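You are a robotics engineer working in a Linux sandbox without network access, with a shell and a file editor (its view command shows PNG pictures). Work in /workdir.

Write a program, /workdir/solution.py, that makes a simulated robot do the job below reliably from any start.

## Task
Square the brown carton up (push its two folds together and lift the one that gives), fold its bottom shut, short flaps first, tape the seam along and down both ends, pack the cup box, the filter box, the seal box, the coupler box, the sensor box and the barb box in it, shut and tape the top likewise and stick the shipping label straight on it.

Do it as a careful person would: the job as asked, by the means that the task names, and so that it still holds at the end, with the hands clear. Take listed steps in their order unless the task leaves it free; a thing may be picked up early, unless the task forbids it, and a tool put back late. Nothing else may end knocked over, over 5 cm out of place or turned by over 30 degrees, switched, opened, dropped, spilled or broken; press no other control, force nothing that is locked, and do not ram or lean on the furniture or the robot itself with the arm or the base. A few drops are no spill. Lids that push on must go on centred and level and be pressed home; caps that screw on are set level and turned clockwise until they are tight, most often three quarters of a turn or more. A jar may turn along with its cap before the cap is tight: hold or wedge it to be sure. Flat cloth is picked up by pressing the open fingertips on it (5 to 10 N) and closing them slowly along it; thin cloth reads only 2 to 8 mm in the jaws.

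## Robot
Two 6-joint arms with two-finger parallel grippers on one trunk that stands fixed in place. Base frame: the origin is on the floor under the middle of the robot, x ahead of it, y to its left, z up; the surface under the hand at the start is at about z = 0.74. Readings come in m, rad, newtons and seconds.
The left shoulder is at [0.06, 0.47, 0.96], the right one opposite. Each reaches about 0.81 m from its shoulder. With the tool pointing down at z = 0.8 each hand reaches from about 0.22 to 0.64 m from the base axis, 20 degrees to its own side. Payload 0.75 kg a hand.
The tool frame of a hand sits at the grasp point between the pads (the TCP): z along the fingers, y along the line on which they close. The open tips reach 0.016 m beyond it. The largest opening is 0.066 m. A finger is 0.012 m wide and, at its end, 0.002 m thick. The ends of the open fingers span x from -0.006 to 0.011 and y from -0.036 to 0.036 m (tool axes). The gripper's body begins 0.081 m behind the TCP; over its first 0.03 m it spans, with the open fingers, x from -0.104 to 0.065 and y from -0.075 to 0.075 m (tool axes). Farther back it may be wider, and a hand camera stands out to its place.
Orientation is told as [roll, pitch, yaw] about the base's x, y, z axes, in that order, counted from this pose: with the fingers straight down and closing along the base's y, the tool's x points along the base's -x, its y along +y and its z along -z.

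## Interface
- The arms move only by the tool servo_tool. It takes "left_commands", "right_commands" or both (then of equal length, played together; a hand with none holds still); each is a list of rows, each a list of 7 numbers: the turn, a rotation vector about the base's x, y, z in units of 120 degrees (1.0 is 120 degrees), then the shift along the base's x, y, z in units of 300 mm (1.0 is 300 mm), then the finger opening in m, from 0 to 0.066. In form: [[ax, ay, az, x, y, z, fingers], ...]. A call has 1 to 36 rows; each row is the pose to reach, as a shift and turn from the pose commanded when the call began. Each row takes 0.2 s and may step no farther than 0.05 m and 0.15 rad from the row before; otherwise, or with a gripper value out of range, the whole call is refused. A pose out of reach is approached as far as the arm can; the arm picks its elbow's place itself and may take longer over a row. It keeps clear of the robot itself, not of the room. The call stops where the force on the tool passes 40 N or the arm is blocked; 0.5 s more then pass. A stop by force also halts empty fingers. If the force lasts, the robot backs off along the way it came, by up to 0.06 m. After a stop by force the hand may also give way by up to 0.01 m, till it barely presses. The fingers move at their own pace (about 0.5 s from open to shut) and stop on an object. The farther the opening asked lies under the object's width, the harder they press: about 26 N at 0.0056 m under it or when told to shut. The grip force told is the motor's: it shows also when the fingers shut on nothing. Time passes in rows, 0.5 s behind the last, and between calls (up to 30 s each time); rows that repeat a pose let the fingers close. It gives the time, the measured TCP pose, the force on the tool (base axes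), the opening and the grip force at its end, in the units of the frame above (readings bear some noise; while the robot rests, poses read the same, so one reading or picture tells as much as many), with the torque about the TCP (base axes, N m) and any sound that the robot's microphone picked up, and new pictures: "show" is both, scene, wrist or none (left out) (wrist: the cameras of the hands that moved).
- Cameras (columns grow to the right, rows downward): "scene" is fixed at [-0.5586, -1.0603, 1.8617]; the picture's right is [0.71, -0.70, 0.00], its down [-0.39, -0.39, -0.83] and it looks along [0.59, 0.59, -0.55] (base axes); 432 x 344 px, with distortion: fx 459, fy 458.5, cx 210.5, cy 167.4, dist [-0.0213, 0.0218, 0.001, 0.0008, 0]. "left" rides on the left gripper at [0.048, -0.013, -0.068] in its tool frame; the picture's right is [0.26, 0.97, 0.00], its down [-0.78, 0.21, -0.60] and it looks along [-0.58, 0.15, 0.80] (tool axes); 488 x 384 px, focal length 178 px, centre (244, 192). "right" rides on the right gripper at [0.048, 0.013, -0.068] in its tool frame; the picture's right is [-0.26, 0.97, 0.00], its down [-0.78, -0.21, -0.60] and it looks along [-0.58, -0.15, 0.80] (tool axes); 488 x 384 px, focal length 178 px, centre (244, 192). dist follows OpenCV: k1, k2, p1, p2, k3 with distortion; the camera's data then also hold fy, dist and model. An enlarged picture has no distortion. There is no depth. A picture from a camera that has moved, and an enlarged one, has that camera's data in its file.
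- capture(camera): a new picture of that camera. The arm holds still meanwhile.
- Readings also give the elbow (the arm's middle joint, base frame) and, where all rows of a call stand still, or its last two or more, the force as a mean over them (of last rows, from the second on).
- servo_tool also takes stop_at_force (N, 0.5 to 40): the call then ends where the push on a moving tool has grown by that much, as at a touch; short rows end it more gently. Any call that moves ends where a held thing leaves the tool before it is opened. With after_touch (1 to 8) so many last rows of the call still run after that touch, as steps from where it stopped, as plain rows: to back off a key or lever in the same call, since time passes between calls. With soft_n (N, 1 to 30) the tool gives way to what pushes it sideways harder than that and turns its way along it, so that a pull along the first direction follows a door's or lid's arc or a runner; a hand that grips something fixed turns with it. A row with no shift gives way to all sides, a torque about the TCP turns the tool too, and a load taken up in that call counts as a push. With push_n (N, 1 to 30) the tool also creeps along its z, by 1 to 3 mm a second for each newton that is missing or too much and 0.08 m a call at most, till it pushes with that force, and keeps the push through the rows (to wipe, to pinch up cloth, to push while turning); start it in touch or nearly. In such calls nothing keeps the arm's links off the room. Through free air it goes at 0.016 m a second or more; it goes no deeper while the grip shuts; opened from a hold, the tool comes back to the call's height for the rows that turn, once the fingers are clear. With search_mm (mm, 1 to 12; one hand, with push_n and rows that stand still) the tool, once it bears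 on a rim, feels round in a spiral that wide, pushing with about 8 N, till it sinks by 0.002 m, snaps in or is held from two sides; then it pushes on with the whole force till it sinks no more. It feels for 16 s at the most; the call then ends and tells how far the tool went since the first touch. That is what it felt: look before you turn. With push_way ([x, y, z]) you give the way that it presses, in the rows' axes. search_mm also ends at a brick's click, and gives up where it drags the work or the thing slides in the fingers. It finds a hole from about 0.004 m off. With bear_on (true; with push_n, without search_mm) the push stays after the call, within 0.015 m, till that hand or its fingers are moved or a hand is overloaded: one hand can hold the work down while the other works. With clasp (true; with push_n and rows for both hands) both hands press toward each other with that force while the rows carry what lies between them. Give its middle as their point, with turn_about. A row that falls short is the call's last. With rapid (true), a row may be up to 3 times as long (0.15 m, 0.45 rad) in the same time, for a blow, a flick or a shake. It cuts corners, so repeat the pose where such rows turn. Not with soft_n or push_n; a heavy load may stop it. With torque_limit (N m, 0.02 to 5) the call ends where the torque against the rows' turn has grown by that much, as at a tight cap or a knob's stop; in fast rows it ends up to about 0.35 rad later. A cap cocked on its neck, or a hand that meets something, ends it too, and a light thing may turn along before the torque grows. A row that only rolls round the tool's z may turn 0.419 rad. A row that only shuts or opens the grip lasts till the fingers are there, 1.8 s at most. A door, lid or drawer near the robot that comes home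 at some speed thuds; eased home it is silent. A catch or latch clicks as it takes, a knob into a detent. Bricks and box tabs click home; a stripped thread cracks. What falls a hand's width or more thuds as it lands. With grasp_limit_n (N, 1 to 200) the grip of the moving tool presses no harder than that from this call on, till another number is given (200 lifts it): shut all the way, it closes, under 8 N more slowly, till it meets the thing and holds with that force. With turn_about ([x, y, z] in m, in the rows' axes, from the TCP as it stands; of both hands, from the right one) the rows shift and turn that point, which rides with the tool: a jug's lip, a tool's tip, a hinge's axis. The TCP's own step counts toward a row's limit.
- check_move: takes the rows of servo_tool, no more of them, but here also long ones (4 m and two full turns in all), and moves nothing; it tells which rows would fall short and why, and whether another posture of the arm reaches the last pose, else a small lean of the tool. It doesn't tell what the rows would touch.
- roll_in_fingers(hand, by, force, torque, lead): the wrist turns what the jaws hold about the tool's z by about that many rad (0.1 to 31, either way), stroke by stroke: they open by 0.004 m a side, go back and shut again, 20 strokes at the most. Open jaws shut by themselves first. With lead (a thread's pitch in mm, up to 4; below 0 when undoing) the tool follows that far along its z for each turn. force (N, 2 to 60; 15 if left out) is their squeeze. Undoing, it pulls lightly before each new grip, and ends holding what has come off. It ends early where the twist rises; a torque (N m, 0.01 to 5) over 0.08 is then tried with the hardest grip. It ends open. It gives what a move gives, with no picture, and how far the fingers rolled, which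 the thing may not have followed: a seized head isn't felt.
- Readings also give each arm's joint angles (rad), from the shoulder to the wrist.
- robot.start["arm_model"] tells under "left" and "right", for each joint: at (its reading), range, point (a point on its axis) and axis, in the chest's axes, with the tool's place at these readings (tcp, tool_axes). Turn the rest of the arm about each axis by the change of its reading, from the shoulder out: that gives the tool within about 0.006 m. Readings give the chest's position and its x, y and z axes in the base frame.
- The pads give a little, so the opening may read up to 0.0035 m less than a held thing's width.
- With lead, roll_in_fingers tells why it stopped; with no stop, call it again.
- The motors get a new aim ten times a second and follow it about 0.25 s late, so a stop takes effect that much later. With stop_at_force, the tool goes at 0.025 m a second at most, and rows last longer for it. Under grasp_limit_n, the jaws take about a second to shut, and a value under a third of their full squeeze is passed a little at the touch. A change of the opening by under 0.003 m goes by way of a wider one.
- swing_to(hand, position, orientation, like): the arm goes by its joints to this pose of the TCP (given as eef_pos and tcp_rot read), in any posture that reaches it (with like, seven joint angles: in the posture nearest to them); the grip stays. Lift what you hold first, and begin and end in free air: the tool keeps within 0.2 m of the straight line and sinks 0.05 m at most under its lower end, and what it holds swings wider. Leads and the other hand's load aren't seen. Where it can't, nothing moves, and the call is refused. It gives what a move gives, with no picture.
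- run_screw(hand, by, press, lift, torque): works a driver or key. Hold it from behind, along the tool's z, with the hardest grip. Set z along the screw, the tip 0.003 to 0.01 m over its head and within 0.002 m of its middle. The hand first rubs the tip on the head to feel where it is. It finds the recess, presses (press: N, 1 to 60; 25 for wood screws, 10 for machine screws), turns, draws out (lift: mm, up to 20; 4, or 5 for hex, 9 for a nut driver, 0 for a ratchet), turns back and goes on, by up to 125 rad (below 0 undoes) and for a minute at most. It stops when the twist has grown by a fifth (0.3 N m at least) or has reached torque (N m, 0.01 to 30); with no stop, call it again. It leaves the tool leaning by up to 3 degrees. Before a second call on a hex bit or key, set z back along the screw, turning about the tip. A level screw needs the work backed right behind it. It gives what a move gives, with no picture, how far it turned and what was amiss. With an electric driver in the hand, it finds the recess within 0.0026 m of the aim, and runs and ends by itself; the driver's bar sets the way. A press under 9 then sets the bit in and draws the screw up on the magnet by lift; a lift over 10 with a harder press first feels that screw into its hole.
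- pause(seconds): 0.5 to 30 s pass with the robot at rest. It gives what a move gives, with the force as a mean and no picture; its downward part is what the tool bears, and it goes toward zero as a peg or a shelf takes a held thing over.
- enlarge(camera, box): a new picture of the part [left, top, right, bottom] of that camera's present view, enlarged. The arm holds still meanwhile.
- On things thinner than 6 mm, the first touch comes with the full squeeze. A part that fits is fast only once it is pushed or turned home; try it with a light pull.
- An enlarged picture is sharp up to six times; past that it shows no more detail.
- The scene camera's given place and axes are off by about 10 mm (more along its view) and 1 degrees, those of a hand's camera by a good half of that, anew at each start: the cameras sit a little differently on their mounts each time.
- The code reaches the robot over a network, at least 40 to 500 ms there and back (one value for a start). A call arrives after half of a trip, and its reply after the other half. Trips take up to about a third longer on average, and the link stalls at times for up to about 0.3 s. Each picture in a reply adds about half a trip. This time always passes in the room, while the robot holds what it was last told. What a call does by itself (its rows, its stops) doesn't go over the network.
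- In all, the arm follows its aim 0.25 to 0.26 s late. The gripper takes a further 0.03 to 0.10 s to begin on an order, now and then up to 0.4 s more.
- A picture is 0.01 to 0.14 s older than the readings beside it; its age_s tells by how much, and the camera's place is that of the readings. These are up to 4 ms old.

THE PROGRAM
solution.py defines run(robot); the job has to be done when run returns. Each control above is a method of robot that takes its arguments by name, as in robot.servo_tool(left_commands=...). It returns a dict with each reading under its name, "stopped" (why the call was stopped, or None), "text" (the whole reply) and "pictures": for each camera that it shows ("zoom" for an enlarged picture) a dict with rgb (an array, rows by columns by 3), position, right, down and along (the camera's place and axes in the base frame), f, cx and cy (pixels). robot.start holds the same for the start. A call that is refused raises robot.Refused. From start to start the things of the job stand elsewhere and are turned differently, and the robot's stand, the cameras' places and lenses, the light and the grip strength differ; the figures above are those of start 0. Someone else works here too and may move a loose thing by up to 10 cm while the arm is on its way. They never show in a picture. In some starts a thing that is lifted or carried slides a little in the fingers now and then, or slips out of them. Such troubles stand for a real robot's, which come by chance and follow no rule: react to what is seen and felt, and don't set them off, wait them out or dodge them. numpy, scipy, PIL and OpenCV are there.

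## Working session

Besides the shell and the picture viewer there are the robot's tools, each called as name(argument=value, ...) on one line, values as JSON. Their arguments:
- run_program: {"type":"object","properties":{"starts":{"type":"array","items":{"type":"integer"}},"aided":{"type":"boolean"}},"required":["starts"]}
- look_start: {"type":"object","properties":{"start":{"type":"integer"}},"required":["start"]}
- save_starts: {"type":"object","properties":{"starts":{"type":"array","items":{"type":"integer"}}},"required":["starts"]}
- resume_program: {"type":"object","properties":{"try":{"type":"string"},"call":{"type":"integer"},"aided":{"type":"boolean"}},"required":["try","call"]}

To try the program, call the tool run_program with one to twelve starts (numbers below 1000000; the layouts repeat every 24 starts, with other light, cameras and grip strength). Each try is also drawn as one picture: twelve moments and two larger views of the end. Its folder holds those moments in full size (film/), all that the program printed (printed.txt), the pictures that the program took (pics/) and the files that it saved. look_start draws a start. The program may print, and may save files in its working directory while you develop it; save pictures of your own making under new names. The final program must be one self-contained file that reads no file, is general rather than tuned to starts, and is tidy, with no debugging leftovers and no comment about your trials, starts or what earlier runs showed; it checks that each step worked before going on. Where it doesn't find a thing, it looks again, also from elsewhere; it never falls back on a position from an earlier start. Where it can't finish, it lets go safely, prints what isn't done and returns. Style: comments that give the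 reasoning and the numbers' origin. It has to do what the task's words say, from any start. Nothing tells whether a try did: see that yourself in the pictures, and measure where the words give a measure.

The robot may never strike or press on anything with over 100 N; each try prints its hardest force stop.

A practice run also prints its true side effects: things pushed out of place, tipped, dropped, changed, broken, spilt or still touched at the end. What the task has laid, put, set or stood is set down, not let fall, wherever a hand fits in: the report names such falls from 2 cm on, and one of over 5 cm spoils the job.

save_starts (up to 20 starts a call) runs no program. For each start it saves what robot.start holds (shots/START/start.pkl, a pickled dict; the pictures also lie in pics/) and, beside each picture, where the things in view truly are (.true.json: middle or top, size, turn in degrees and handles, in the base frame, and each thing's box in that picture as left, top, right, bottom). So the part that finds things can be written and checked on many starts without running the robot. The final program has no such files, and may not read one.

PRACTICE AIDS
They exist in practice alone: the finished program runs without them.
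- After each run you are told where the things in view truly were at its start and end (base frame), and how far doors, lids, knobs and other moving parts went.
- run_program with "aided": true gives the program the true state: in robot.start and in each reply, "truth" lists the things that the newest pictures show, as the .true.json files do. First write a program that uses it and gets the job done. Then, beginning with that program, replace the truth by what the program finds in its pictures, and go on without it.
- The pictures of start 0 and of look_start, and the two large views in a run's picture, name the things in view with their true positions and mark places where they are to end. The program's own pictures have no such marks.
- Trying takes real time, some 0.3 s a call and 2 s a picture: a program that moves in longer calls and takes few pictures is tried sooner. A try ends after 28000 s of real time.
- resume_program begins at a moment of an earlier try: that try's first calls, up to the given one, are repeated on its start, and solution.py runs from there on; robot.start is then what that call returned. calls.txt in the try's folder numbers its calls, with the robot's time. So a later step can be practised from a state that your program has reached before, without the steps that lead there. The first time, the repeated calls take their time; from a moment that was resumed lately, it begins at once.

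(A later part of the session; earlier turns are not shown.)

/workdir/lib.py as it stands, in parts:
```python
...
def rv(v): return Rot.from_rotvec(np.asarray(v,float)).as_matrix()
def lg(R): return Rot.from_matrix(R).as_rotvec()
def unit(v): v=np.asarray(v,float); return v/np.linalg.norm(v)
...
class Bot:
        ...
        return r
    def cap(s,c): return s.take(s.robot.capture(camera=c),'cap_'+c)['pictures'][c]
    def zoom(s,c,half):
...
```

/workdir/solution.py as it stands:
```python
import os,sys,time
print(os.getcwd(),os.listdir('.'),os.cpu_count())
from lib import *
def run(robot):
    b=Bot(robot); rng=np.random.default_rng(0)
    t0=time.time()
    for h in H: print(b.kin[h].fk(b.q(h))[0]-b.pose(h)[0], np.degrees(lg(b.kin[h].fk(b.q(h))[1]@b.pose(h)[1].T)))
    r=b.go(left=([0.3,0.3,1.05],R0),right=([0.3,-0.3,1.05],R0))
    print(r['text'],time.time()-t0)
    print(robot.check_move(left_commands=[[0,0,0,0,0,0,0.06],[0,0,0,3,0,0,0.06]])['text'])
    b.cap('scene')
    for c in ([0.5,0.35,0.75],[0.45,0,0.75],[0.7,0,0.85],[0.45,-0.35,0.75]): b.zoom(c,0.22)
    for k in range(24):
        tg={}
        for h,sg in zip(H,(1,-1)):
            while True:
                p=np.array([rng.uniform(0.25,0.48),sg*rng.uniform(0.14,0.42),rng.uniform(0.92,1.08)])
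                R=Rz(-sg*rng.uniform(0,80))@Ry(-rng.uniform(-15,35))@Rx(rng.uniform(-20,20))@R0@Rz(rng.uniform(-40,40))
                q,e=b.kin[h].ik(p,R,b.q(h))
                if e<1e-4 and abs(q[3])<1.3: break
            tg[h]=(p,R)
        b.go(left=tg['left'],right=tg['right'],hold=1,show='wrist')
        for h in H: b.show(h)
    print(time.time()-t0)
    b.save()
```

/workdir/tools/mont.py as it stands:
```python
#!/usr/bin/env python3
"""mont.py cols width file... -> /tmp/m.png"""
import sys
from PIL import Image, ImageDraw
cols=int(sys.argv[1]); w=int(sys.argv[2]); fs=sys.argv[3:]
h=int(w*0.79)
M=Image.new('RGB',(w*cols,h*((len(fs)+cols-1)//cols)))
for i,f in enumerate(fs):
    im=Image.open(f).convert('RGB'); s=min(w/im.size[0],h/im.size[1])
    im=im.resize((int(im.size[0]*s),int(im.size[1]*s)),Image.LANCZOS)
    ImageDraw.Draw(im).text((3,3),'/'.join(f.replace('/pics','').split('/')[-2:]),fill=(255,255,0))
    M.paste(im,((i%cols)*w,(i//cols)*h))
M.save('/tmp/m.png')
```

run_program(starts=[20], aided=true)

```text
start 20: the program crashed; ended at 0 s after 0 calls; force stops 0; side effects: none; picture: runs/005_start20/film.png
truly, at the start (base frame, m): brown carton middle [0.409, 0.059, 0.742], turned -74.0 degrees; cup box middle [0.599, 0.407, 0.765], turned 135.0 degrees; brown carton inside top [0.369, 0.047, 0.823], turned -74.0 degrees; filter box middle [0.535, 0.478, 0.765], turned 128.0 degrees; seal box middle [0.539, 0.354, 0.765], turned 130.0 degrees; coupler box middle [0.475, 0.425, 0.765], turned 137.0 degrees; sensor box middle [0.479, 0.3, 0.765], turned 136.0 degrees; barb box middle [0.416, 0.372, 0.765], turned 129.0 degrees; shipping label middle [0.409, -0.455, 0.815], turned -89.0 degrees; brown carton front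 bottom flap middle [0.324, 0.034, 0.742], turned to 0.0 degrees (shut 90.0, open 0.0); brown carton left bottom flap middle [0.319, 0.064, 0.748], turned to 0.0 degrees (shut 90.0, open 0.0); brown carton back bottom flap middle [0.369, -0.119, 0.751], turned to 0.0 degrees (shut 90.0, open 0.0); brown carton left wall middle [0.401, 0.088, 0.748], turned to 2.0 degrees (shut 90.0, open 0.0); brown carton back wall middle [0.454, -0.094, 0.751], turned to 178.0 degrees (shut 90.0, open 0.0); parts board middle [0.513, 0.395, 0.744], turned 132.0 degrees; brown carton left top flap middle [0.482, 0.112, 0.748], turned to 0.0 degrees (shut 90.0, open 0.0)
truly, at the end (base frame, m): brown carton middle [0.409, 0.059, 0.742], turned -74.0 degrees; cup box middle [0.599, 0.407, 0.765], turned 135.0 degrees; brown carton inside top [0.369, 0.047, 0.823], turned -74.0 degrees; filter box middle [0.535, 0.478, 0.765], turned 128.0 degrees; seal box middle [0.539, 0.354, 0.765], turned 130.0 degrees; coupler box middle [0.475, 0.425, 0.765], turned 137.0 degrees; sensor box middle [0.479, 0.3, 0.765], turned 136.0 degrees; barb box middle [0.416, 0.372, 0.765], turned 129.0 degrees; shipping label middle [0.409, -0.455, 0.815], turned -89.0 degrees; brown carton front bottom flap middle [0.324, 0.034, 0.742], turned to 0.0 degrees (shut 90.0, open 0.0); brown carton left bottom flap middle [0.319, 0.064, 0.748], turned to 0.0 degrees (shut 90.0, open 0.0); brown carton back bottom flap middle [0.369, -0.119, 0.751], turned to 0.0 degrees (shut 90.0, open 0.0); brown carton left wall middle [0.401, 0.088, 0.748], turned to 2.0 degrees (shut 90.0, open 0.0); brown carton back wall middle [0.454, -0.094, 0.751], turned to 178.0 degrees (shut 90.0, open 0.0); parts board middle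 [0.513, 0.395, 0.744], turned 132.0 degrees; brown carton left top flap middle [0.482, 0.112, 0.748], turned to 0.0 degrees (shut 90.0, open 0.0)
truly, parts that move: brown carton front bottom flap turns from 90 (shut) to 0 (open) degrees: 0 at the start, 0 to 0 on the way, 0 at the end; brown carton left bottom flap turns from 90 (shut) to 0 (open) degrees: 0 at the start, 0 to 0 on the way, 0 at the end; brown carton back bottom flap turns from 90 (shut) to 0 (open) degrees: 0 at the start, 0 to 0 on the way, 0 at the end; brown carton left wall turns from 90 (shut) to 0 (open) degrees: 2 at the start, 2 to 2 on the way, 2 at the end; brown carton back wall turns from 90 (shut) to 0 (open) degrees: 178 at the start, 178 to 178 on the way, 178 at the end; brown carton left top flap turns from 90 (shut) to 0 (open) degrees: 0 at the start, 0 to 0 on the way, 0 at the end
/workdir/runs/005_start20 ['.link', 'solution.py', 'printed.txt', 'pics'] 2
Traceback (most recent call last):
  File "solution.py", line 3, in <module>
    from lib import *
ModuleNotFoundError: No module named 'lib'
```

```bash
cd /workdir && sed -i '2s/.*/sys.path.insert(0,"\/workdir")/' solution.py
```

```text
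(no output)
```

run_program(starts=[20,19], aided=true)

```text
start 20: the program ran to its end; ended at 74 s after 31 calls; force stops 0; side effects: none; picture: runs/006_start20/film.png
truly, at the start (base frame, m): brown carton middle [0.409, 0.059, 0.742], turned -74.0 degrees; cup box middle [0.599, 0.407, 0.765], turned 135.0 degrees; brown carton inside top [0.369, 0.047, 0.823], turned -74.0 degrees; filter box middle [0.535, 0.478, 0.765], turned 128.0 degrees; seal box middle [0.539, 0.354, 0.765], turned 130.0 degrees; coupler box middle [0.475, 0.425, 0.765], turned 137.0 degrees; sensor box middle [0.479, 0.3, 0.765], turned 136.0 degrees; barb box middle [0.416, 0.372, 0.765], turned 129.0 degrees; shipping label middle [0.409, -0.455, 0.815], turned -89.0 degrees; brown carton front bottom flap middle [0.324, 0.034, 0.742], turned to 0.0 degrees (shut 90.0, open 0.0); brown carton left bottom flap middle [0.319, 0.064, 0.748], turned to 0.0 degrees (shut 90.0, open 0.0); brown carton back bottom flap middle [0.369, -0.119, 0.751], turned to 0.0 degrees (shut 90.0, open 0.0); brown carton left wall middle [0.401, 0.088, 0.748], turned to 2.0 degrees (shut 90.0, open 0.0); brown carton back wall middle [0.454, -0.094, 0.751], turned to 178.0 degrees (shut 90.0, open 0.0); parts board middle [0.513, 0.395, 0.744], turned 132.0 degrees; brown carton left top flap middle [0.482, 0.112, 0.748], turned to 0.0 degrees (shut 90.0, open 0.0)
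truly, at the end (base frame, m): cup box middle [0.599, 0.407, 0.765], turned 135.0 degrees; brown carton inside top [0.369, 0.047, 0.823], turned -74.0 degrees; filter box middle [0.535, 0.478, 0.765], turned 128.0 degrees; seal box middle [0.539, 0.354, 0.765], turned 130.0 degrees; coupler box middle [0.475, 0.425, 0.765], turned 137.0 degrees; sensor box middle [0.479, 0.3, 0.765], turned 136.0 degrees; barb box middle [0.416, 0.372, 0.765], turned 129.0 degrees; shipping label middle [0.409, -0.455, 0.815], turned -89.0 degrees; label feeder middle [0.435, -0.455, 0.777], turned -89.0 degrees; red tape gun middle [0.438, -0.277, 0.769], turned 9.0 degrees; brown carton left top flap middle [0.482, 0.112, 0.748], turned to 0.0 degrees (shut 90.0, open 0.0); brown carton left wall middle [0.401, 0.088, 0.748], turned to 2.0 degrees (shut 90.0, open 0.0); brown carton front top flap middle [0.495, 0.084, 0.742], turned to 0.0 degrees (shut 90.0, open 0.0); brown carton left bottom flap middle [0.319, 0.064, 0.748], turned to 0.0 degrees (shut 90.0, open 0.0); brown carton front bottom flap middle [0.324, 0.034, 0.742], turned to 0.0 degrees (shut 90.0, open 0.0); brown carton right bottom flap middle [0.381, -0.147, 0.745], turned to -0.0 degrees (shut 90.0, open 0.0)
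truly, parts that move: brown carton front bottom flap turns from 90 (shut) to 0 (open) degrees: 0 at the start, 0 to 0 on the way, 0 at the end; brown carton left bottom flap turns from 90 (shut) to 0 (open) degrees: 0 at the start, 0 to 0 on the way, 0 at the end; brown carton back bottom flap turns from 90 (shut) to 0 (open) degrees: 0 at the start, 0 to 0 on the way, 0 at the end; brown carton left wall turns from 90 (shut) to 0 (open) degrees: 2 at the start, 2 to 2 on the way, 2 at the end; brown carton back wall turns from 90 (shut) to 0 (open) degrees: 178 at the start, 178 to 178 on the way, 178 at the end; brown carton left top flap turns from 90 (shut) to 0 (open) degrees: 0 at the start, 0 to 0 on the way, 0 at the end; brown carton front top flap turns from 90 (shut) to 0 (open) degrees: 0 at the start, 0 to 0 on the way, 0 at the end; brown carton right bottom flap turns from 90 (shut) to 0 (open) degrees: -0 at the start, -0 to -0 on the way, -0 at the end
0.3] T [0.04, 0.06, 0.04] gap 0.066 0.1
 right t 50.9 p [ 0.3582 -0.3944  1.0471] p-cmd mm [-0.4  1.1  4.6] rot-cmd [-0.1  2.6 -0.4] F [2.4 1.4 1.4] T [-0.01, 0.05, -0.08] gap 0.066 0.1
 left t 55.3 p [0.445  0.318  0.9928] p-cmd mm [-4.8  0.5 -6.7] rot-cmd [ 0.1  1.3 -0.8] F [-1.8  0.7  0. ] T [0.03, 0.05, -0.07] gap 0.066 0.2
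 right t 55.3 p [ 0.3543 -0.2854  1.0516] p-cmd mm [-1.6 -3.3  5.3] rot-cmd [ 0.1 -0.   0.5] F [-3.1 -3.1 -2.3] T [0.03, 0.0, 0.06] gap 0.066 0.1
 left t 58.1 p [0.3622 0.4167 0.9521] p-cmd mm [-0.2 -0.1  2.8] rot-cmd [-1.   1.3 -0.4] F [ 2.4 -0.2  1.7] T [0.06, 0.02, 0.05] gap 0.066 0.0
 right t 58.1 p [ 0.3889 -0.3202  1.0693] p-cmd mm [0.2 3.2 3.1] rot-cmd [0.6 0.8 0.7] F [1.9 2.8 1. ] T [-0.02, 0.04, -0.04] gap 0.066 0.1
 left t 60.6 p [0.4741 0.3614 0.9942] p-cmd mm [-4.5  2.7 -3.5] rot-cmd [-0.6  0.7 -0.2] F [-4.4  0.5 -1.1] T [0.06, 0.04, -0.1] gap 0.066 0.0
 right t 60.6 p [ 0.4273 -0.3627  0.977 ] p-cmd mm [-4.2  1.1  5.4] rot-cmd [0.9 2.3 0. ] F [-5.  -0.5 -0.7] T [0.03, -0.06, -0.09] gap 0.066 0.0
 left t 63.8 p [0.3717 0.1754 0.9844] p-cmd mm [-2.8  3.9 -0.7] rot-cmd [ 1.4 -0.2 -0.1] F [-2.1  3.  -0.3] T [0.0, -0.03, -0.06] gap 0.066 0.1
 right t 63.8 p [ 0.4108 -0.3696  1.0816] p-cmd mm [-1.1  0.3  4.5] rot-cmd [1.  1.4 0.3] F [-4.  -0.8 -3.1] T [-0.05, -0.07, 0.01] gap 0.066 0.1
 left t 66.2 p [0.367  0.3493 1.0671] p-cmd mm [ 1.2 -1.7  0.9] rot-cmd [-0.3 -0.2 -0. ] F [ 2.6 -1.9  0.2] T [-0.01, -0.06, 0.07] gap 0.066 0.1
 right t 66.2 p [ 0.4252 -0.302   0.9431] p-cmd mm [-1.4 -2.2  8.1] rot-cmd [1.4 0.7 0. ] F [0.6 0.1 1.2] T [0.01, 0.05, 0.07] gap 0.066 0.0
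 left t 69.4 p [0.3468 0.3058 0.944 ] p-cmd mm [-0.7  1.6  4.4] rot-cmd [-0.7  0.9 -0.1] F [ 0.6 -0.2  1.4] T [0.03, 0.04, 0.02] gap 0.066 0.1
 right t 69.4 p [ 0.385  -0.1527  1.0322] p-cmd mm [ 0.8 -1.4 -1.6] rot-cmd [0.1 1.2 0.5] F [4.6 2.5 0.7] T [-0.06, 0.08, 0.08] gap 0.066 0.1
 left t 72.1 p [0.4749 0.2416 0.9437] p-cmd mm [-4.4  3.4 -3.7] rot-cmd [ 0.2  0.6 -0.1] F [-3.5  1.6  0.9] T [0.0, 0.0, -0.04] gap 0.066 0.0
 right t 72.1 p [ 0.2782 -0.3425  0.9737] p-cmd mm [-1.1  0.8  8.9] rot-cmd [0.9 0.6 0.5] F [2.6 2.5 0.8] T [0.0, 0.1, -0.07] gap 0.066 0.1
 left t 74.1 p [0.4558 0.164  1.0285] p-cmd mm [-0.9 -0.1 -2.9] rot-cmd [ 0.1  0.2 -0.4] F [-6.9  5.4 -3.2] T [-0.05, 0.01, -0.09] gap 0.066 0.0
 right t 74.1 p [ 0.3214 -0.4051  0.9578] p-cmd mm [-4.5 -0.9  5.9] rot-cmd [1.4 0.5 0.8] F [-2.3 -1.7 -0.7] T [0.06, -0.05, 0.05] gap 0.066 0.0
55.023202896118164

start 19: the program ran to its end; ended at 76 s after 31 calls; force stops 0; side effects: none; picture: runs/006_start19/film.png
truly, at the start (base frame, m): brown carton middle [0.509, 0.18, 0.742], turned -90.0 degrees; cup box middle [0.673, 0.538, 0.765], turned -171.0 degrees; brown carton inside top [0.467, 0.18, 0.823], turned -90.0 degrees; filter box middle [0.577, 0.527, 0.765], turned -178.0 degrees; seal box middle [0.681, 0.458, 0.765], turned -176.0 degrees; coupler box middle [0.586, 0.448, 0.765], turned -169.0 degrees; sensor box middle [0.69, 0.379, 0.765], turned -170.0 degrees; barb box middle [0.595, 0.368, 0.765], turned -177.0 degrees; shipping label middle [0.47, -0.457, 0.815], turned -72.0 degrees; brown carton back bottom flap middle [0.421, 0.02, 0.751], turned to 0.0 degrees (shut 90.0, open 0.0); brown carton back wall middle [0.51, 0.02, 0.751], turned to 178.0 degrees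 (shut 90.0, open 0.0); brown carton front bottom flap middle [0.421, 0.18, 0.742], turned to 0.0 degrees (shut 90.0, open 0.0); brown carton left bottom flap middle [0.424, 0.21, 0.748], turned to 0.0 degrees (shut 90.0, open 0.0); parts board middle [0.633, 0.461, 0.744], turned -174.0 degrees; brown carton back top flap middle [0.599, 0.02, 0.751], turned to 0.0 degrees (shut 90.0, open 0.0); brown carton left wall middle [0.509, 0.21, 0.748], turned to 2.0 degrees (shut 90.0, open 0.0)
truly, at the end (base frame, m): cup box middle [0.673, 0.538, 0.765], turned -171.0 degrees; brown carton inside top [0.467, 0.18, 0.823], turned -90.0 degrees; filter box middle [0.577, 0.527, 0.765], turned -178.0 degrees; seal box middle [0.681, 0.458, 0.765], turned -176.0 degrees; coupler box middle [0.586, 0.448, 0.765], turned -169.0 degrees; sensor box middle [0.69, 0.379, 0.765], turned -170.0 degrees; barb box middle [0.595, 0.368, 0.765], turned -177.0 degrees; shipping label middle [0.47, -0.457, 0.815], turned -72.0 degrees; label feeder middle [0.494, -0.449, 0.777], turned -72.0 degrees; brown carton left bottom flap middle [0.424, 0.21, 0.748], turned to 0.0 degrees (shut 90.0, open 0.0); brown carton left wall middle [0.509, 0.21, 0.748], turned to 2.0 degrees (shut 90.0, open 0.0); brown carton front bottom flap middle [0.421, 0.18, 0.742], turned to 0.0 degrees (shut 90.0, open 0.0); brown carton left top flap middle [0.594, 0.21, 0.748], turned to 0.0 degrees (shut 90.0, open 0.0); red tape gun middle [0.515, -0.28, 0.769], turned 6.0 degrees; brown carton back bottom flap middle [0.421, 0.02, 0.751], turned to 0.0 degrees (shut 90.0, open 0.0); brown carton back wall middle [0.51, 0.02, 0.751], turned to 178.0 degrees (shut 90.0, open 0.0)
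truly, parts that move: brown carton back bottom flap turns from 90 (shut) to 0 (open) degrees: 0 at the start, 0 to 0 on the way, 0 at the end; brown carton back wall turns from 90 (shut) to 0 (open) degrees: 178 at the start, 178 to 178 on the way, 178 at the end; brown carton front bottom flap turns from 90 (shut) to 0 (open) degrees: 0 at the start, 0 to 0 on the way, 0 at the end; brown carton left bottom flap turns from 90 (shut) to 0 (open) degrees: 0 at the start, 0 to 0 on the way, 0 at the end; brown carton back top flap turns from 90 (shut) to 0 (open) degrees: 0 at the start, 0 to 0 on the way, 0 at the end; brown carton left wall turns from 90 (shut) to 0 (open) degrees: 2 at the start, 2 to 2 on the way, 2 at the end; brown carton left top flap turns from 90 (shut) to 0 (open) degrees: 0 at the start, 0 to 0 on the way, 0 at the end; brown carton front top flap turns from 90 (shut) to 0 (open) degrees: 0 at the start, 0 to 0 on the way, 0 at the end
0.04] gap 0.0661 0.1
 right t 52.2 p [ 0.3599 -0.393   1.0489] p-cmd mm [1.3 2.5 6.4] rot-cmd [ 0.2  2.8 -0.3] F [3.9 2.7 1.6] T [0.04, 0.03, -0.08] gap 0.0659 0.0
 left t 56.8 p [0.4464 0.3176 0.992 ] p-cmd mm [-3.4  0.1 -7.5] rot-cmd [ 0.2  1.  -0.7] F [-2.4  0.1 -1.1] T [0.06, 0.05, -0.08] gap 0.0661 0.0
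 right t 56.8 p [ 0.3554 -0.2861  1.0516] p-cmd mm [-0.5 -4.   5.3] rot-cmd [0.3 0.  0.3] F [-2.5 -3.5 -1.3] T [0.03, -0.04, 0.06] gap 0.0659 0.2
 left t 59.7 p [0.3627 0.4153 0.9501] p-cmd mm [ 0.3 -1.5  0.8] rot-cmd [-1.   1.3 -0.4] F [ 3.5 -0.1 -0.3] T [0.04, -0.03, 0.04] gap 0.0661 0.1
 right t 59.7 p [ 0.3887 -0.3212  1.0709] p-cmd mm [0.  2.2 4.7] rot-cmd [0.7 0.6 0.7] F [2.3 1.7 1.3] T [-0.04, 0.02, -0.05] gap 0.0659 0.1
 left t 62.2 p [0.4765 0.3614 0.9954] p-cmd mm [-2.1  2.7 -2.3] rot-cmd [-0.7  0.8  0. ] F [-4.5  0.5 -0.2] T [-0.04, 0.04, -0.06] gap 0.0661 0.0
 right t 62.2 p [ 0.4269 -0.3633  0.977 ] p-cmd mm [-4.6  0.5  5.4] rot-cmd [1.  2.1 0. ] F [-4.7 -1.  -1.9] T [0.05, -0.05, -0.06] gap 0.0659 0.0
 left t 65.5 p [0.374  0.1746 0.9841] p-cmd mm [-0.5  3.1 -1. ] rot-cmd [ 1.6 -0.1 -0.3] F [-1.2  3.4 -0.4] T [-0.06, 0.05, -0.04] gap 0.0661 0.0
 right t 65.5 p [ 0.4101 -0.3689  1.0832] p-cmd mm [-1.8  1.   6.1] rot-cmd [1.1 1.1 0.2] F [-4.3  0.6 -2.3] T [-0.03, -0.09, 0.01] gap 0.0659 0.1
 left t 67.8 p [0.3692 0.3482 1.0664] p-cmd mm [ 3.4 -2.8  0.2] rot-cmd [-0.2 -0.3 -0.2] F [ 3.5 -1.2  1.3] T [-0.01, -0.06, 0.03] gap 0.0661 0.1
 right t 67.8 p [ 0.4277 -0.3008  0.945 ] p-cmd mm [ 1.1 -1.  10. ] rot-cmd [ 1.8  0.6 -0.4] F [ 0.3 -0.6  0.8] T [0.02, 0.08, 0.01] gap 0.0659 0.1
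 left t 71.2 p [0.3481 0.3062 0.9429] p-cmd mm [0.6 2.  3.3] rot-cmd [-0.6  0.9  0.1] F [0.  0.7 1.8] T [0.0, 0.05, 0.04] gap 0.0661 0.1
 right t 71.2 p [ 0.3861 -0.1521  1.0338] p-cmd mm [ 1.9 -0.8 -0. ] rot-cmd [0.3 0.9 0.2] F [2.8 3.2 1.5] T [-0.04, 0.06, 0.03] gap 0.0659 0.0
 left t 73.9 p [0.4781 0.2422 0.9437] p-cmd mm [-1.2  4.  -3.7] rot-cmd [ 0.1  0.4 -0.3] F [-3.5  2.2  0.3] T [0.02, 0.01, -0.03] gap 0.0661 0.1
 right t 73.9 p [ 0.2788 -0.3432  0.9757] p-cmd mm [-0.5  0.1 10.9] rot-cmd [1.1 0.  0.5] F [2.9 0.6 0.6] T [0.02, -0.05, 0.06] gap 0.0659 0.0
 left t 76.0 p [0.4594 0.165  1.0283] p-cmd mm [ 2.7  0.9 -3.1] rot-cmd [ 0.4  0.1 -0.1] F [-5.7  5.5 -2.9] T [0.01, -0.02, -0.07] gap 0.0661 0.2
 right t 76.0 p [ 0.3219 -0.4037  0.9601] p-cmd mm [-4.   0.5  8.2] rot-cmd [1.3 0.3 0.2] F [-3.4 -0.7 -1.2] T [0.07, -0.03, -0.03] gap 0.0659 0.0
55.80981397628784
```

```bash
cd /workdir; ls -l --time-style=full-iso runs/006_start*/{solution.py,log.pkl,film.png}; head -32 runs/006_start20/printed.txt; python3 -c "
import pickle
L=pickle.load(open('runs/006_start20/log.pkl','rb'))
T={}
for tag,r,c in L:
    for t in r.get('truth',[]): T[t['name']]=t
for k,t in T.items():
    if 'box' not in k and 'flap' not in k: print(t)
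"; tools/mont.py 4 480 runs/006_start20/pics/{009,010,011,012}_{left,right}.png
```

```text
-rw-r--r-- 1 agent agent  1256803 1970-01-01 00:00:00.000000000 +0000 runs/006_start19/film.png
-rw-r--r-- 1 agent agent 30949228 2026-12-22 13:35:04.066228692 +0000 runs/006_start19/log.pkl
-rw-r--r-- 1 agent agent     1140 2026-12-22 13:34:07.437623688 +0000 runs/006_start19/solution.py
-rw-r--r-- 1 agent agent  1170084 1970-01-01 00:00:00.000000000 +0000 runs/006_start20/film.png
-rw-r--r-- 1 agent agent 30946541 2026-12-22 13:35:02.706228753 +0000 runs/006_start20/log.pkl
-rw-r--r-- 1 agent agent     1140 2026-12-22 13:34:06.598587688 +0000 runs/006_start20/solution.py
[ 0.00029596  0.00016019 -0.00009385] [-0.00195618  0.03475925  0.04685214]
[ 0.00024455  0.0001559  -0.00026587] [-0.00299145  0.06438804 -0.02454158]
t: 2.2
left_eef_pos: [0.3008, 0.3005, 1.0513]
left_tcp_rot: [0.001, 0.0, 0.002]
left_contact_force: [3.0, -1.9, 2.0]
left_wrist_torque: [0.0, 0.03, -0.05]
left_finger_gap: 0.066
left_grasp_force: 0.1
left_joint angles: [0.614, -0.213, 0.0, 1.833, -0.002, 1.524, 0.614]
left_elbow: [0.0579, 0.4721, 1.2675]
right_eef_pos: [0.3011, -0.2993, 1.0571]
right_tcp_rot: [0.009, 0.005, -0.002]
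right_contact_force: [2.8, 2.0, 1.4]
right_wrist_torque: [-0.02, -0.05, -0.02]
right_finger_gap: 0.066
right_grasp_force: 0.0
right_joint angles: [0.609, -0.211, 0.0, 1.812, 0.01, 1.541, 0.609]
right_elbow: [0.0553, -0.4742, 1.2636]
left joints allow a turn about the tool's z of: [3.665, -2.443]
right joints allow a turn about the tool's z of: [2.443, -3.665]
chest position: [0.0002, 0.0001, 0.96]
chest axes: [[1.0, 0.0, 0.0], [0.0, 1.0, 0.0], [0.0, 0.0, 1.0]] 1.4378182888031006
left hand would fall short: row 2 (row 2: the arm is stretched; short by 0.635 m and 0.0 rad; no clear posture reaches the last pose from here)
 left t 6.4 p [0.394  0.2207 0.9255] p-cmd mm [-2.5  5.2 -1.1] rot-cmd [ 0.7  0.5 -0.3] F [-2.1  3.   0.3] T [0.05, 0.05, -0.02] gap 0.066 0.0
 right t 6.4 p [ 0.4167 -0.2925  1.0746] p-cmd mm [-1.1 -0.3  5. ] rot-cmd [-0.1  2.1 -0.7] F [-6.7 -2.5 -3.4] T [0.02, -0.05, -0.07] gap 0.066 0.0
 left t 9.6 p [0.4158 0.1893 1.0555] p-cmd mm [-2.   0.1 -2.6] rot-cmd [0.4 0.1 0.1] F [-4.3  2.5 -1.2] T [-0.02, -0.04, 0.06] gap 0.066 0.0
 right t 9.6 p [ 0.2781 -0.327   1.0294] p-cmd mm [-0.5  0.8  5.8] rot-cmd [0.9 0.4 0.5] F [2.8 0.7 1.7] T [-0.06, 0.01, 0.05] gap 0.066 0.0
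 left t 12.7 p [0.408  0.3198 1.0267] p-cmd mm [ 0.3 -2.3 -3.5] rot-cmd [-0.3  0.5  0.2] F [ 4.4 -2.5  0.5] T [-0.01, -0.02, 0.11] gap 0.066 0.0
 right t 12.7 p [ 0.3199 -0.2806  1.0668] p-cmd mm [-1.5 -4.6  4.5] rot-cmd [ 0.   2.5 -0.5] F [-2.8 -2.  -1.7] T [0.02, -0.01, -0.04] gap 0.066 0.0
 left t 14.5 p [0.3867 0.2353 0.9865] p-cmd mm [0.  0.7 3.8] rot-cmd [-0.6 -0.1 -0.4] F [ 1.5 -0.3  1.1] T [0.05, 0.01, -0.07] gap 0.066 0.0
 right t 14.5 p [ 0.4371 -0.3601  0.9633] p-cmd mm [-4.4  0.3  5. ] rot-cmd [ 0.2  2.4 -0.3] F [-3.8 -1.9  0. ] T [0.02, 0.04, -0.1] gap 0.066 0.0
{'name': 'brown carton', 'centre': [0.409, 0.059, 0.742], 'size': [0.22, 0.096, 0.004], 'yaw': -74.0, 'tilt': 0, 'foot_top_z': [0.74, 0.743]}
{'name': 'brown carton inside', 'top': [0.369, 0.047, 0.823], 'size': [0.208, 0.148], 'yaw': -74.0}
{'name': 'shipping label', 'centre': [0.409, -0.455, 0.815], 'size': [0.076, 0.114, 0.0], 'yaw': -89.0, 'tilt': 0, 'foot_top_z': [0.814, 0.816]}
{'name': 'brown carton left wall', 'centre': [0.401, 0.088, 0.748], 'moves': 'turns', 'axis': [-0.96, -0.28, 0.0], 'pivot': [0.423, 0.011, 0.749], 'now': 2.0, 'shut_open': [90.0, 0.0]}
{'name': 'brown carton back wall', 'centre': [0.454, -0.094, 0.751], 'moves': 'turns', 'axis': [-0.96, -0.28, 0.0], 'pivot': [0.485, -0.2, 0.749], 'now': 178.0, 'shut_open': [90.0, 0.0]}
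{'name': 'parts board', 'centre': [0.513, 0.395, 0.744], 'size': [0.2, 0.25, 0.008], 'yaw': 132.0, 'tilt': 0, 'foot_top_z': [0.74, 0.748]}
{'name': 'red tape gun', 'centre': [0.438, -0.277, 0.769], 'size': [0.307, 0.125, 0.058], 'yaw': 9.0, 'tilt': 0, 'foot_top_z': [0.74, 0.798], 'handles': [[0.348, -0.308, 0.769]]}
{'name': 'label feeder', 'centre': [0.435, -0.455, 0.777], 'size': [0.12, 0.118, 0.075], 'yaw': -89.0, 'tilt': 0, 'foot_top_z': [0.74, 0.815]}Traceback (most recent call last):
  File "/workdir/tools/mont.py", line 9, in <module>
    im=Image.open(f).convert('RGB'); s=min(w/im.size[0],h/im.size[1])
       ~~~~~~~~~~^^^
    fp = builtins.open(filename, "rb")
FileNotFoundError: [Errno 2] No such file or directory: 'runs/006_start20/pics/010_left.png'
```

View /tmp/m.png

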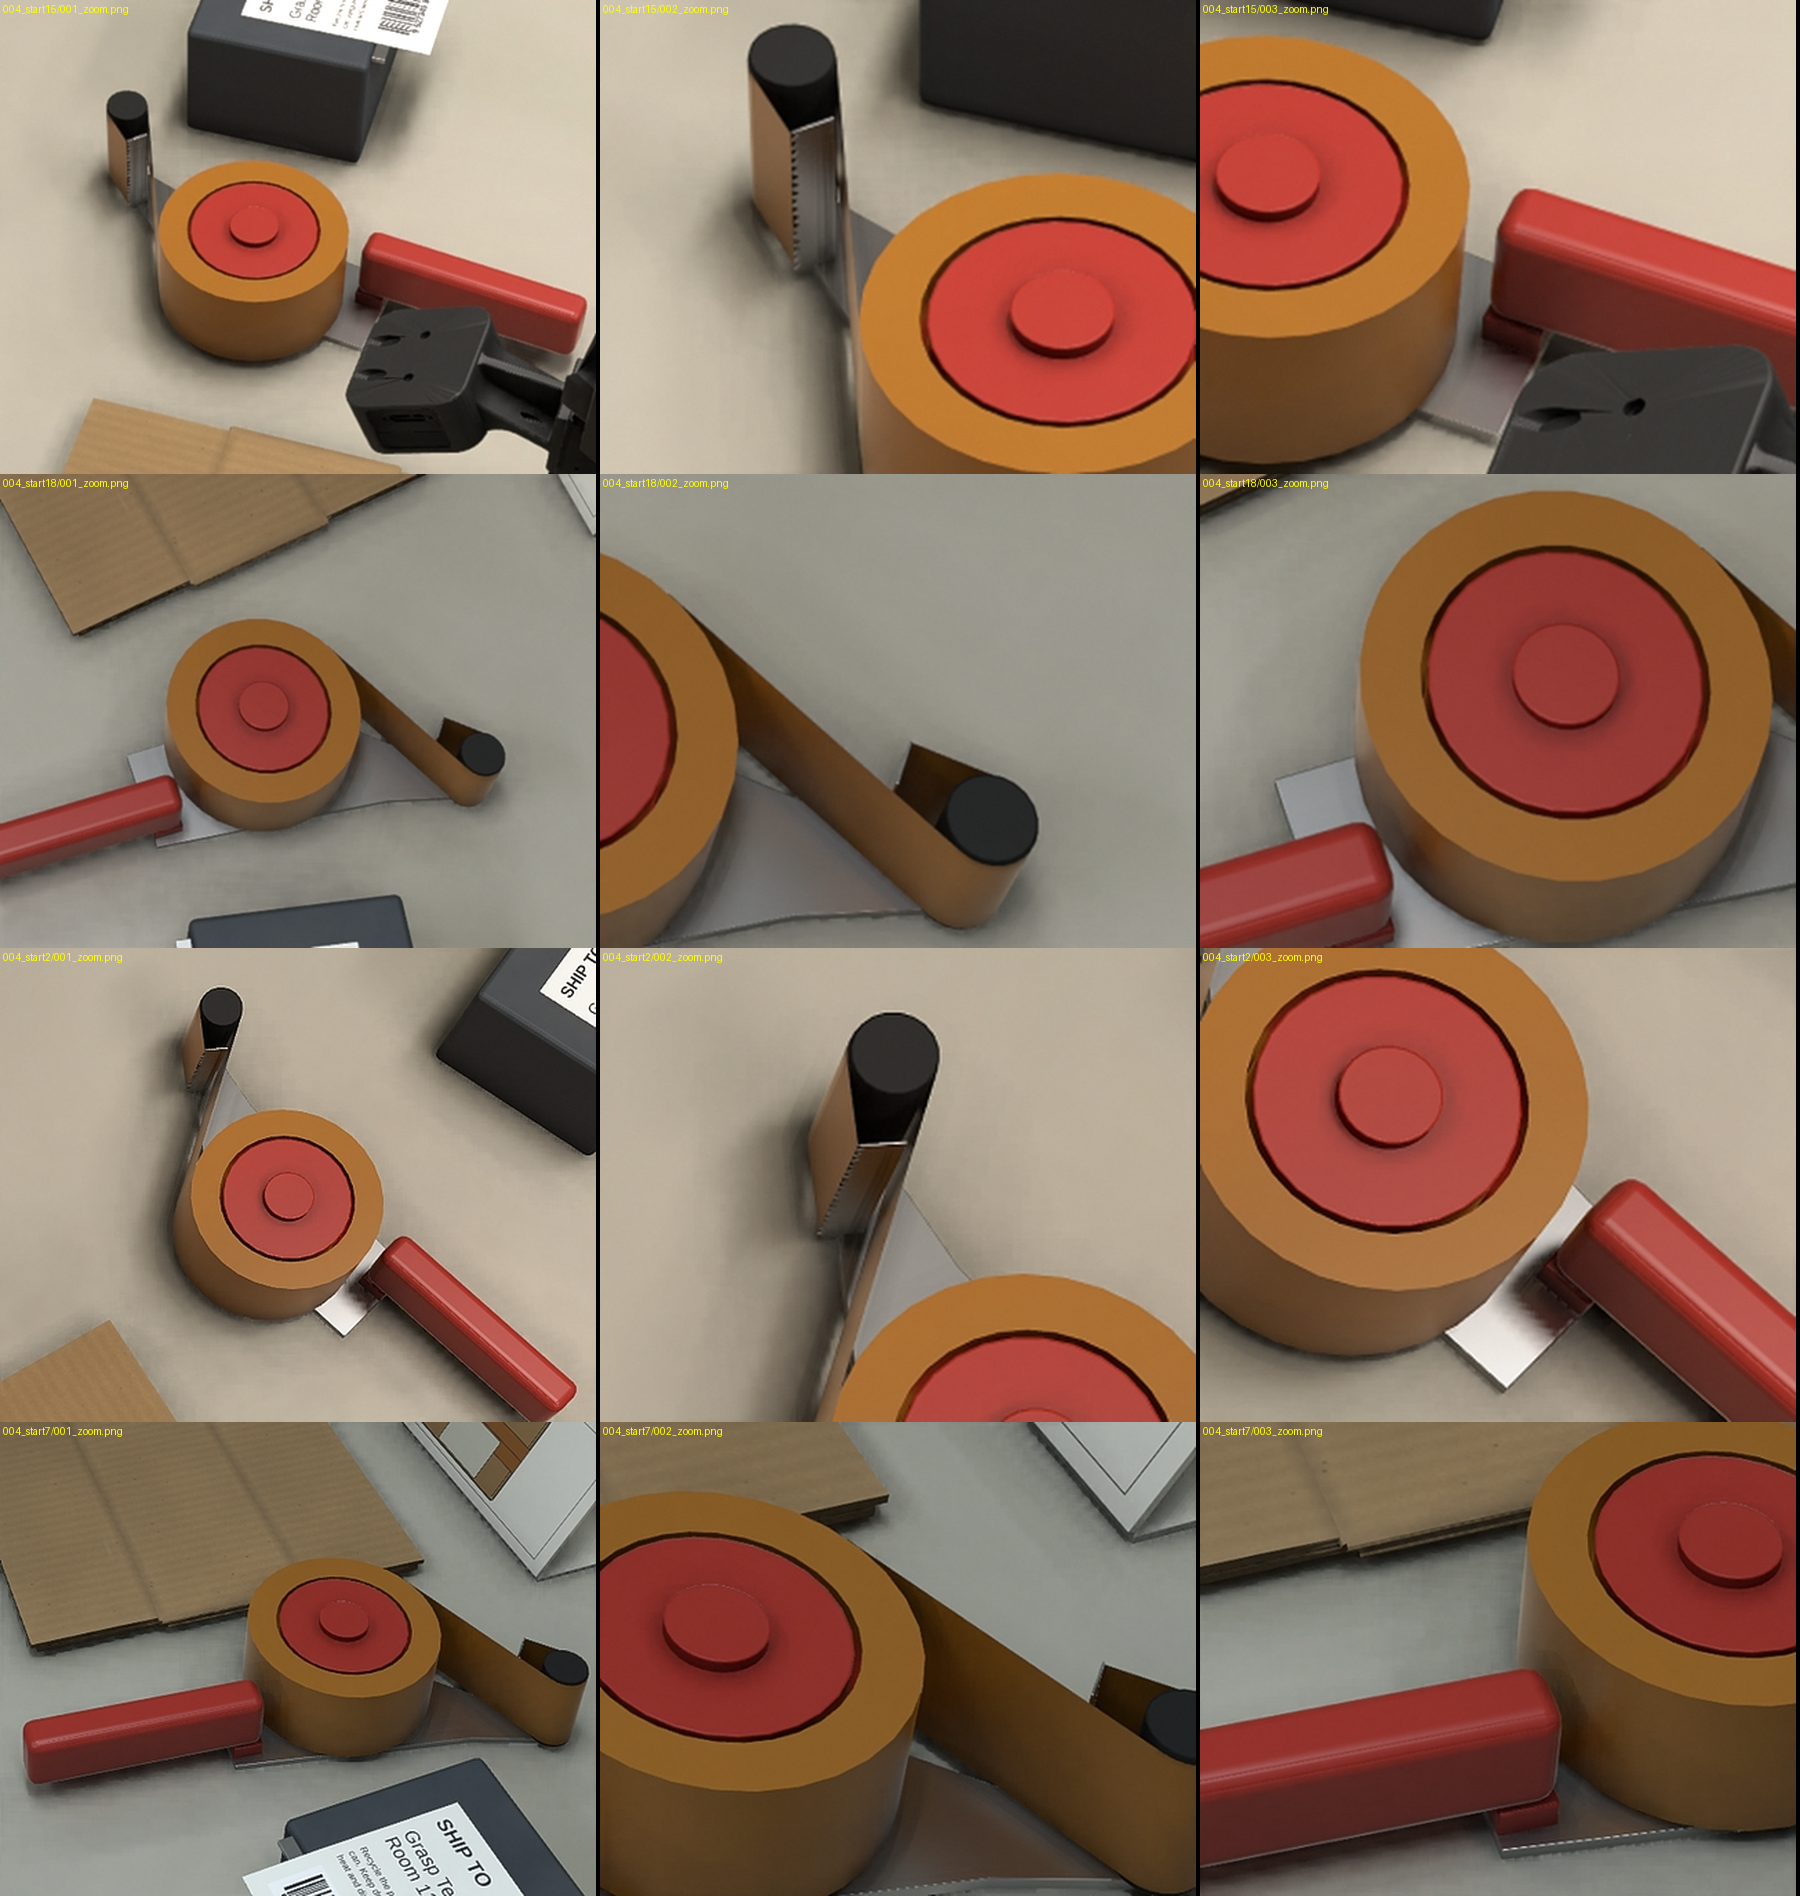

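```bash
cd /workdir && ls runs/006_start20/pics | head -24 | tr '\n' ' '; cat > tools/ba.py <<'E'
import sys; sys.path.insert(0,'/workdir')
from lib import *
import cv2, scipy.sparse as sp
from scipy.sparse.linalg import spsolve
run=sys.argv[1]
L=pickle.load(open(run+'/log.pkl','rb'))
V=[]
for tag,r,c in L:
    for cam,p in r.get('pictures',{}).items():
        if cam=='scene': continue
        h=cam if cam in H else 'scene'
        Rc=np.c_[p['right'],p['down'],p['along']]; U,_,W=np.linalg.svd(Rc)
        V.append(dict(h=h,im=p['rgb'],c=p['position'],R=U@W,f=p['f'],cx=p['cx'],cy=p['cy'],r={k:v for k,v in r.items() if k!='pictures'}))
sift=cv2.SIFT_create(1500,contrastThreshold=0.02,enable_precise_upscale=True)
for v in V:
    g=cv2.cvtColor(v['im'],cv2.COLOR_RGB2GRAY)
    m=cv2.morphologyEx((g<35).astype(np.uint8),cv2.MORPH_OPEN,np.ones((7,7),np.uint8)); m=cv2.dilate(m,np.ones((9,9),np.uint8))
    k,d=sift.detectAndCompute(g,(1-m)*255)
    d=np.sqrt(d/d.sum(1,keepdims=True))
    v['uv']=np.array([a.pt for a in k])+0.5; v['d']=d
    v['n']=np.c_[(v['uv'][:,0]-v['cx'])/v['f'],(v['uv'][:,1]-v['cy'])/v['f'],np.ones(len(k))]
    w=v['n']@v['R'].T; v['w']=w/np.linalg.norm(w,axis=1,keepdims=True)
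par={}
def find(a):
    while par.setdefault(a,a)!=a: par[a]=par[par[a]]; a=par[a]
    return a
for i,a in enumerate(V):
    for j,b in enumerate(V[:i]):
        S=a['d']@b['d'].T; o=np.argsort(-S,1)[:,:2]; ar=np.arange(len(S))
        d1=np.sqrt(np.maximum(2-2*S[ar,o[:,0]],0)); d2=np.sqrt(2-2*S[ar,o[:,1]])
        ok=(d1<0.8*d2)&(S.argmax(0)[o[:,0]]==ar); I=ar[ok]; K=o[ok,0]
        t=unit(a['c']-b['c']+1e-9); n=np.cross(t,a['w'][I]); e=np.abs((n*b['w'][K]).sum(1))
        ok=e<0.15; I=I[ok];K=K[ok]
        if len(I)<12 or (a['h']==b['h']=='scene'): continue
        E,m=cv2.findEssentialMat(a['n'][I,:2],b['n'][K,:2],np.eye(3),cv2.RANSAC,0.999,1/178)
        if m is None or m.sum()<10: continue
        for x,y in zip(I[m[:,0]>0],K[m[:,0]>0]): par[find((i,x))]=find((j,y))
tr={}
for a in list(par): tr.setdefault(find(a),[]).append(a)
tr=[t for t in tr.values() if len(t)>=3 and len({a for a,_ in t})==len(t)]
X=[];O=[]
for t in tr:
    A=np.zeros((3,3));B=np.zeros(3)
    for i,k in t:
        M=np.eye(3)-np.outer(V[i]['w'][k],V[i]['w'][k]); A+=M;B+=M@V[i]['c']
    if np.linalg.eigvalsh(A)[0]<0.02: continue
    x=np.linalg.solve(A,B)
    if min(unit(x-V[i]['c'])@V[i]['w'][k] for i,k in t)<0.98: continue
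    for i,k in t: O.append((i,len(X),*V[i]['n'][k,:2],V[i]['f']))
    X.append(x)
X=np.array(X);O=np.array(O); vi=O[:,0].astype(int); pi=O[:,1].astype(int)
s0=[i for i,v in enumerate(V) if v['h']=='scene']
for i in s0: vi[vi==i]=s0[0]
C=np.array([v['c'] for v in V]); R=np.array([v['R'] for v in V]); n=len(V)
def sk(v): 
    z=0*v[:,0]; return np.stack([np.stack([z,-v[:,2],v[:,1]],1),np.stack([v[:,2],z,-v[:,0]],1),np.stack([-v[:,1],v[:,0],z],1)],1)
for it in range(40):
    d=X[pi]-C[vi]; y=np.einsum('nji,nj->ni',R[vi],d); f=O[:,4]
    e=(y[:,:2]/y[:,2:]-O[:,2:4])*f[:,None]
    Jy=np.zeros((len(e),2,3)); Jy[:,0,0]=Jy[:,1,1]=1/y[:,2]; Jy[:,:,2]=-y[:,:2]/y[:,2:]**2; Jy*=f[:,None,None]
    JX=Jy@R[vi].transpose(0,2,1); Jr=JX@sk(d)
    s=max(0.6,20*0.8**it); w=1/np.sqrt(1+(e**2).sum(1)/s**2)/0.4
    Jall=np.concatenate([-JX,Jr,JX],2)*w[:,None,None]
    col=np.c_[6*vi[:,None]+np.arange(6),6*n+3*pi[:,None]+np.arange(3)]
    Jm=sp.csr_matrix((Jall.ravel(),(np.repeat(np.arange(2*len(e)),9),np.repeat(col[:,None],2,1).ravel())),shape=(2*len(e),6*n+3*len(X)))
    pw=np.r_[np.tile([1/0.02]*3+[1/0.07]*3,n),np.ones(3*len(X))*3]**2
    pe=np.r_[np.concatenate([np.r_[C[i]-V[i]['c'],lg(R[i]@V[i]['R'].T)] for i in range(n)]),np.zeros(3*len(X))]
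    dx=-spsolve((Jm.T@Jm+sp.diags(pw)).tocsc(),Jm.T@(e*w[:,None]).ravel()+pw*pe)
    for i in range(n): C[i]+=dx[6*i:6*i+3]; R[i]=rv(dx[6*i+3:6*i+6])@R[i]
    X+=dx[6*n:].reshape(-1,3)
er=np.linalg.norm(e,axis=1); print('pts',len(X),'obs',len(O),'med err',np.median(er))
for i,v in enumerate(V):
    v['C']=C[i];v['Rt']=R[i];v['cnt']=int(((vi==i)&(er<1.5)).sum())
    for k in ('d','uv','n','w'): del v[k]
pickle.dump((V,X),open(run+'/ba.pkl','wb'))
if len(sys.argv)>2:
  for h in ('scene',)+H:
    for i,v in enumerate(V):
        if v['h']==h and v['cnt']: print(h,v['cnt'],((C[i]-v['c'])*1e3).round(1),np.degrees(lg(R[i]@v['R'].T)).round(2))
E
python3 tools/ba.py runs/006_start20 v; python3 tools/ba.py runs/006_start19
```

```text
000_left.json 000_left.png 000_right.json 000_right.png 000_scene.json 000_scene.png 003_scene.json 003_scene.png 004_zoom.json 004_zoom.png 005_zoom.json 005_zoom.png 006_zoom.json 006_zoom.png 007_zoom.json 007_zoom.png 008_left.json 008_left.png 008_right.json 008_right.png 009_left.json 009_left.png 009_right.json 009_right.png pts 767 obs 4005 med err 0.29900083661849414
scene 86 [-18.9   4.4  -3.5] [-0.06 -0.55  1.29]
left 36 [-9.8  0.  -4.2] [ 0.91 -2.44 -0.96]
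left 60 [-6.8 -5.9 -5. ] [ 0.03 -1.75 -2.45]
left 97 [-7.2 -1.7 -5.5] [-0.13 -2.91 -0.85]
left 88 [-8.5 -1.8 -4.5] [ 0.45 -2.25 -1.31]
left 140 [-6.4 -2.4 -4.3] [ 0.15 -2.55 -1.53]
left 26 [-12.8   3.5  -6.2] [ 0.17 -3.67 -1.67]
left 59 [-9.7  4.2 -4.5] [ 1.47 -2.75 -1.26]
left 39 [-7.3 -1.7 -1.1] [ 0.83 -2.37 -1.45]
left 29 [-7.7 -2.6 -1.1] [ 1.23 -1.83 -1.94]
left 50 [-8.4 -1.7 -6.5] [ 1.05 -4.25 -0.04]
left 118 [-5.5 -1.  -3.3] [ 0.52 -2.79 -1.81]
left 29 [-4.8 -4.2 -1.7] [ 0.   -1.91 -1.47]
left 53 [-10.1  -2.   -2.6] [ 1.61 -3.22 -0.37]
left 18 [-5.9  1.1 -0.2] [ 0.99 -2.91 -1.2 ]
left 73 [-8.1 -5.4 -2.7] [-0.17 -1.96 -1.59]
left 79 [-10.3  -2.3  -5.7] [ 0.7  -2.97 -0.57]
left 18 [-7.9 -5.7 -3.6] [-0.13 -2.73 -1.47]
left 96 [-8.4  0.9 -3.4] [ 1.39 -2.92 -1.28]
left 32 [-10.7   6.4  -6.5] [ 2.07 -2.8  -1.07]
left 81 [-11.1   4.2  -5.4] [ 2.31 -3.03 -0.49]
left 33 [-5.2 -6.  -0.3] [-0.47 -1.76 -2.14]
left 60 [-10.6  -1.5  -4.8] [ 1.69 -3.2  -0.94]
left 55 [-6.4 -0.3 -1.9] [ 1.27 -3.4  -1.46]
left 110 [-6.6  0.3 -2.6] [ 1.01 -3.04 -1.52]
left 114 [-8.2 -1.2 -6.6] [-0.15 -2.67 -0.79]
right 100 [ 8.2 -2.2  3.7] [-1.71  3.1  -1.9 ]
right 45 [14.5 -2.6  9.5] [ 0.24  2.78 -1.73]
right 57 [11.8  2.7 10.5] [ 1.24  3.55 -2.23]
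right 46 [ 8.3 -3.   7.2] [ 0.65  3.61 -2.49]
right 102 [ 9.  -2.2  4.2] [ 1.72  2.1  -3.88]
right 87 [ 4.7 -2.7 -4.1] [ 1.63  3.23 -3.73]
right 98 [10.8  6.9  7.9] [ 2.96  2.78 -2.72]
right 92 [ 5.1 -0.2  4.3] [ 1.98  4.89 -1.71]
right 108 [4.8 1.8 0.7] [ 1.72  3.6  -2.89]
right 39 [ 5.8 -9.2  0.6] [ 0.39  3.97 -3.49]
right 34 [11.2 -4.8  9.8] [ 0.96  4.32 -2.15]
right 27 [20.9  6.3  6.7] [ 1.07  4.1  -3.11]
right 144 [6.7 0.9 3.1] [ 1.03  3.1  -2.62]
right 47 [10.8 -2.6  5.7] [ 2.11  3.47 -1.18]
right 59 [11.2  0.1 12.4] [-0.25  3.5  -1.88]
right 81 [ 7.9 -2.6  3.9] [ 0.37  2.51 -3.11]
right 64 [10.  -3.9 -0.4] [ 2.37  2.29 -3.39]
right 32 [ 6.5  5.6 -1.6] [ 0.61  2.22 -3.18]
right 60 [ 6.9  5.8 -0.3] [ 2.2   3.13 -3.22]
right 145 [8.1 1.2 4.5] [ 2.01  2.44 -3.58]
right 92 [12.8  3.1 10.6] [ 1.52  2.83 -1.47]
right 113 [10.8  3.3  9.6] [ 1.    2.93 -3.46]
right 107 [ 6.2 -0.1  5.1] [ 0.88  4.64 -2.73]
right 32 [10.1 -2.6 -1.6] [ 2.6   3.72 -3.21]
right 20 [  0.1  23.3 -14.5] [-4.31 -1.93 -3.73]
pts 679 obs 3978 med err 0.32827253421992136
```

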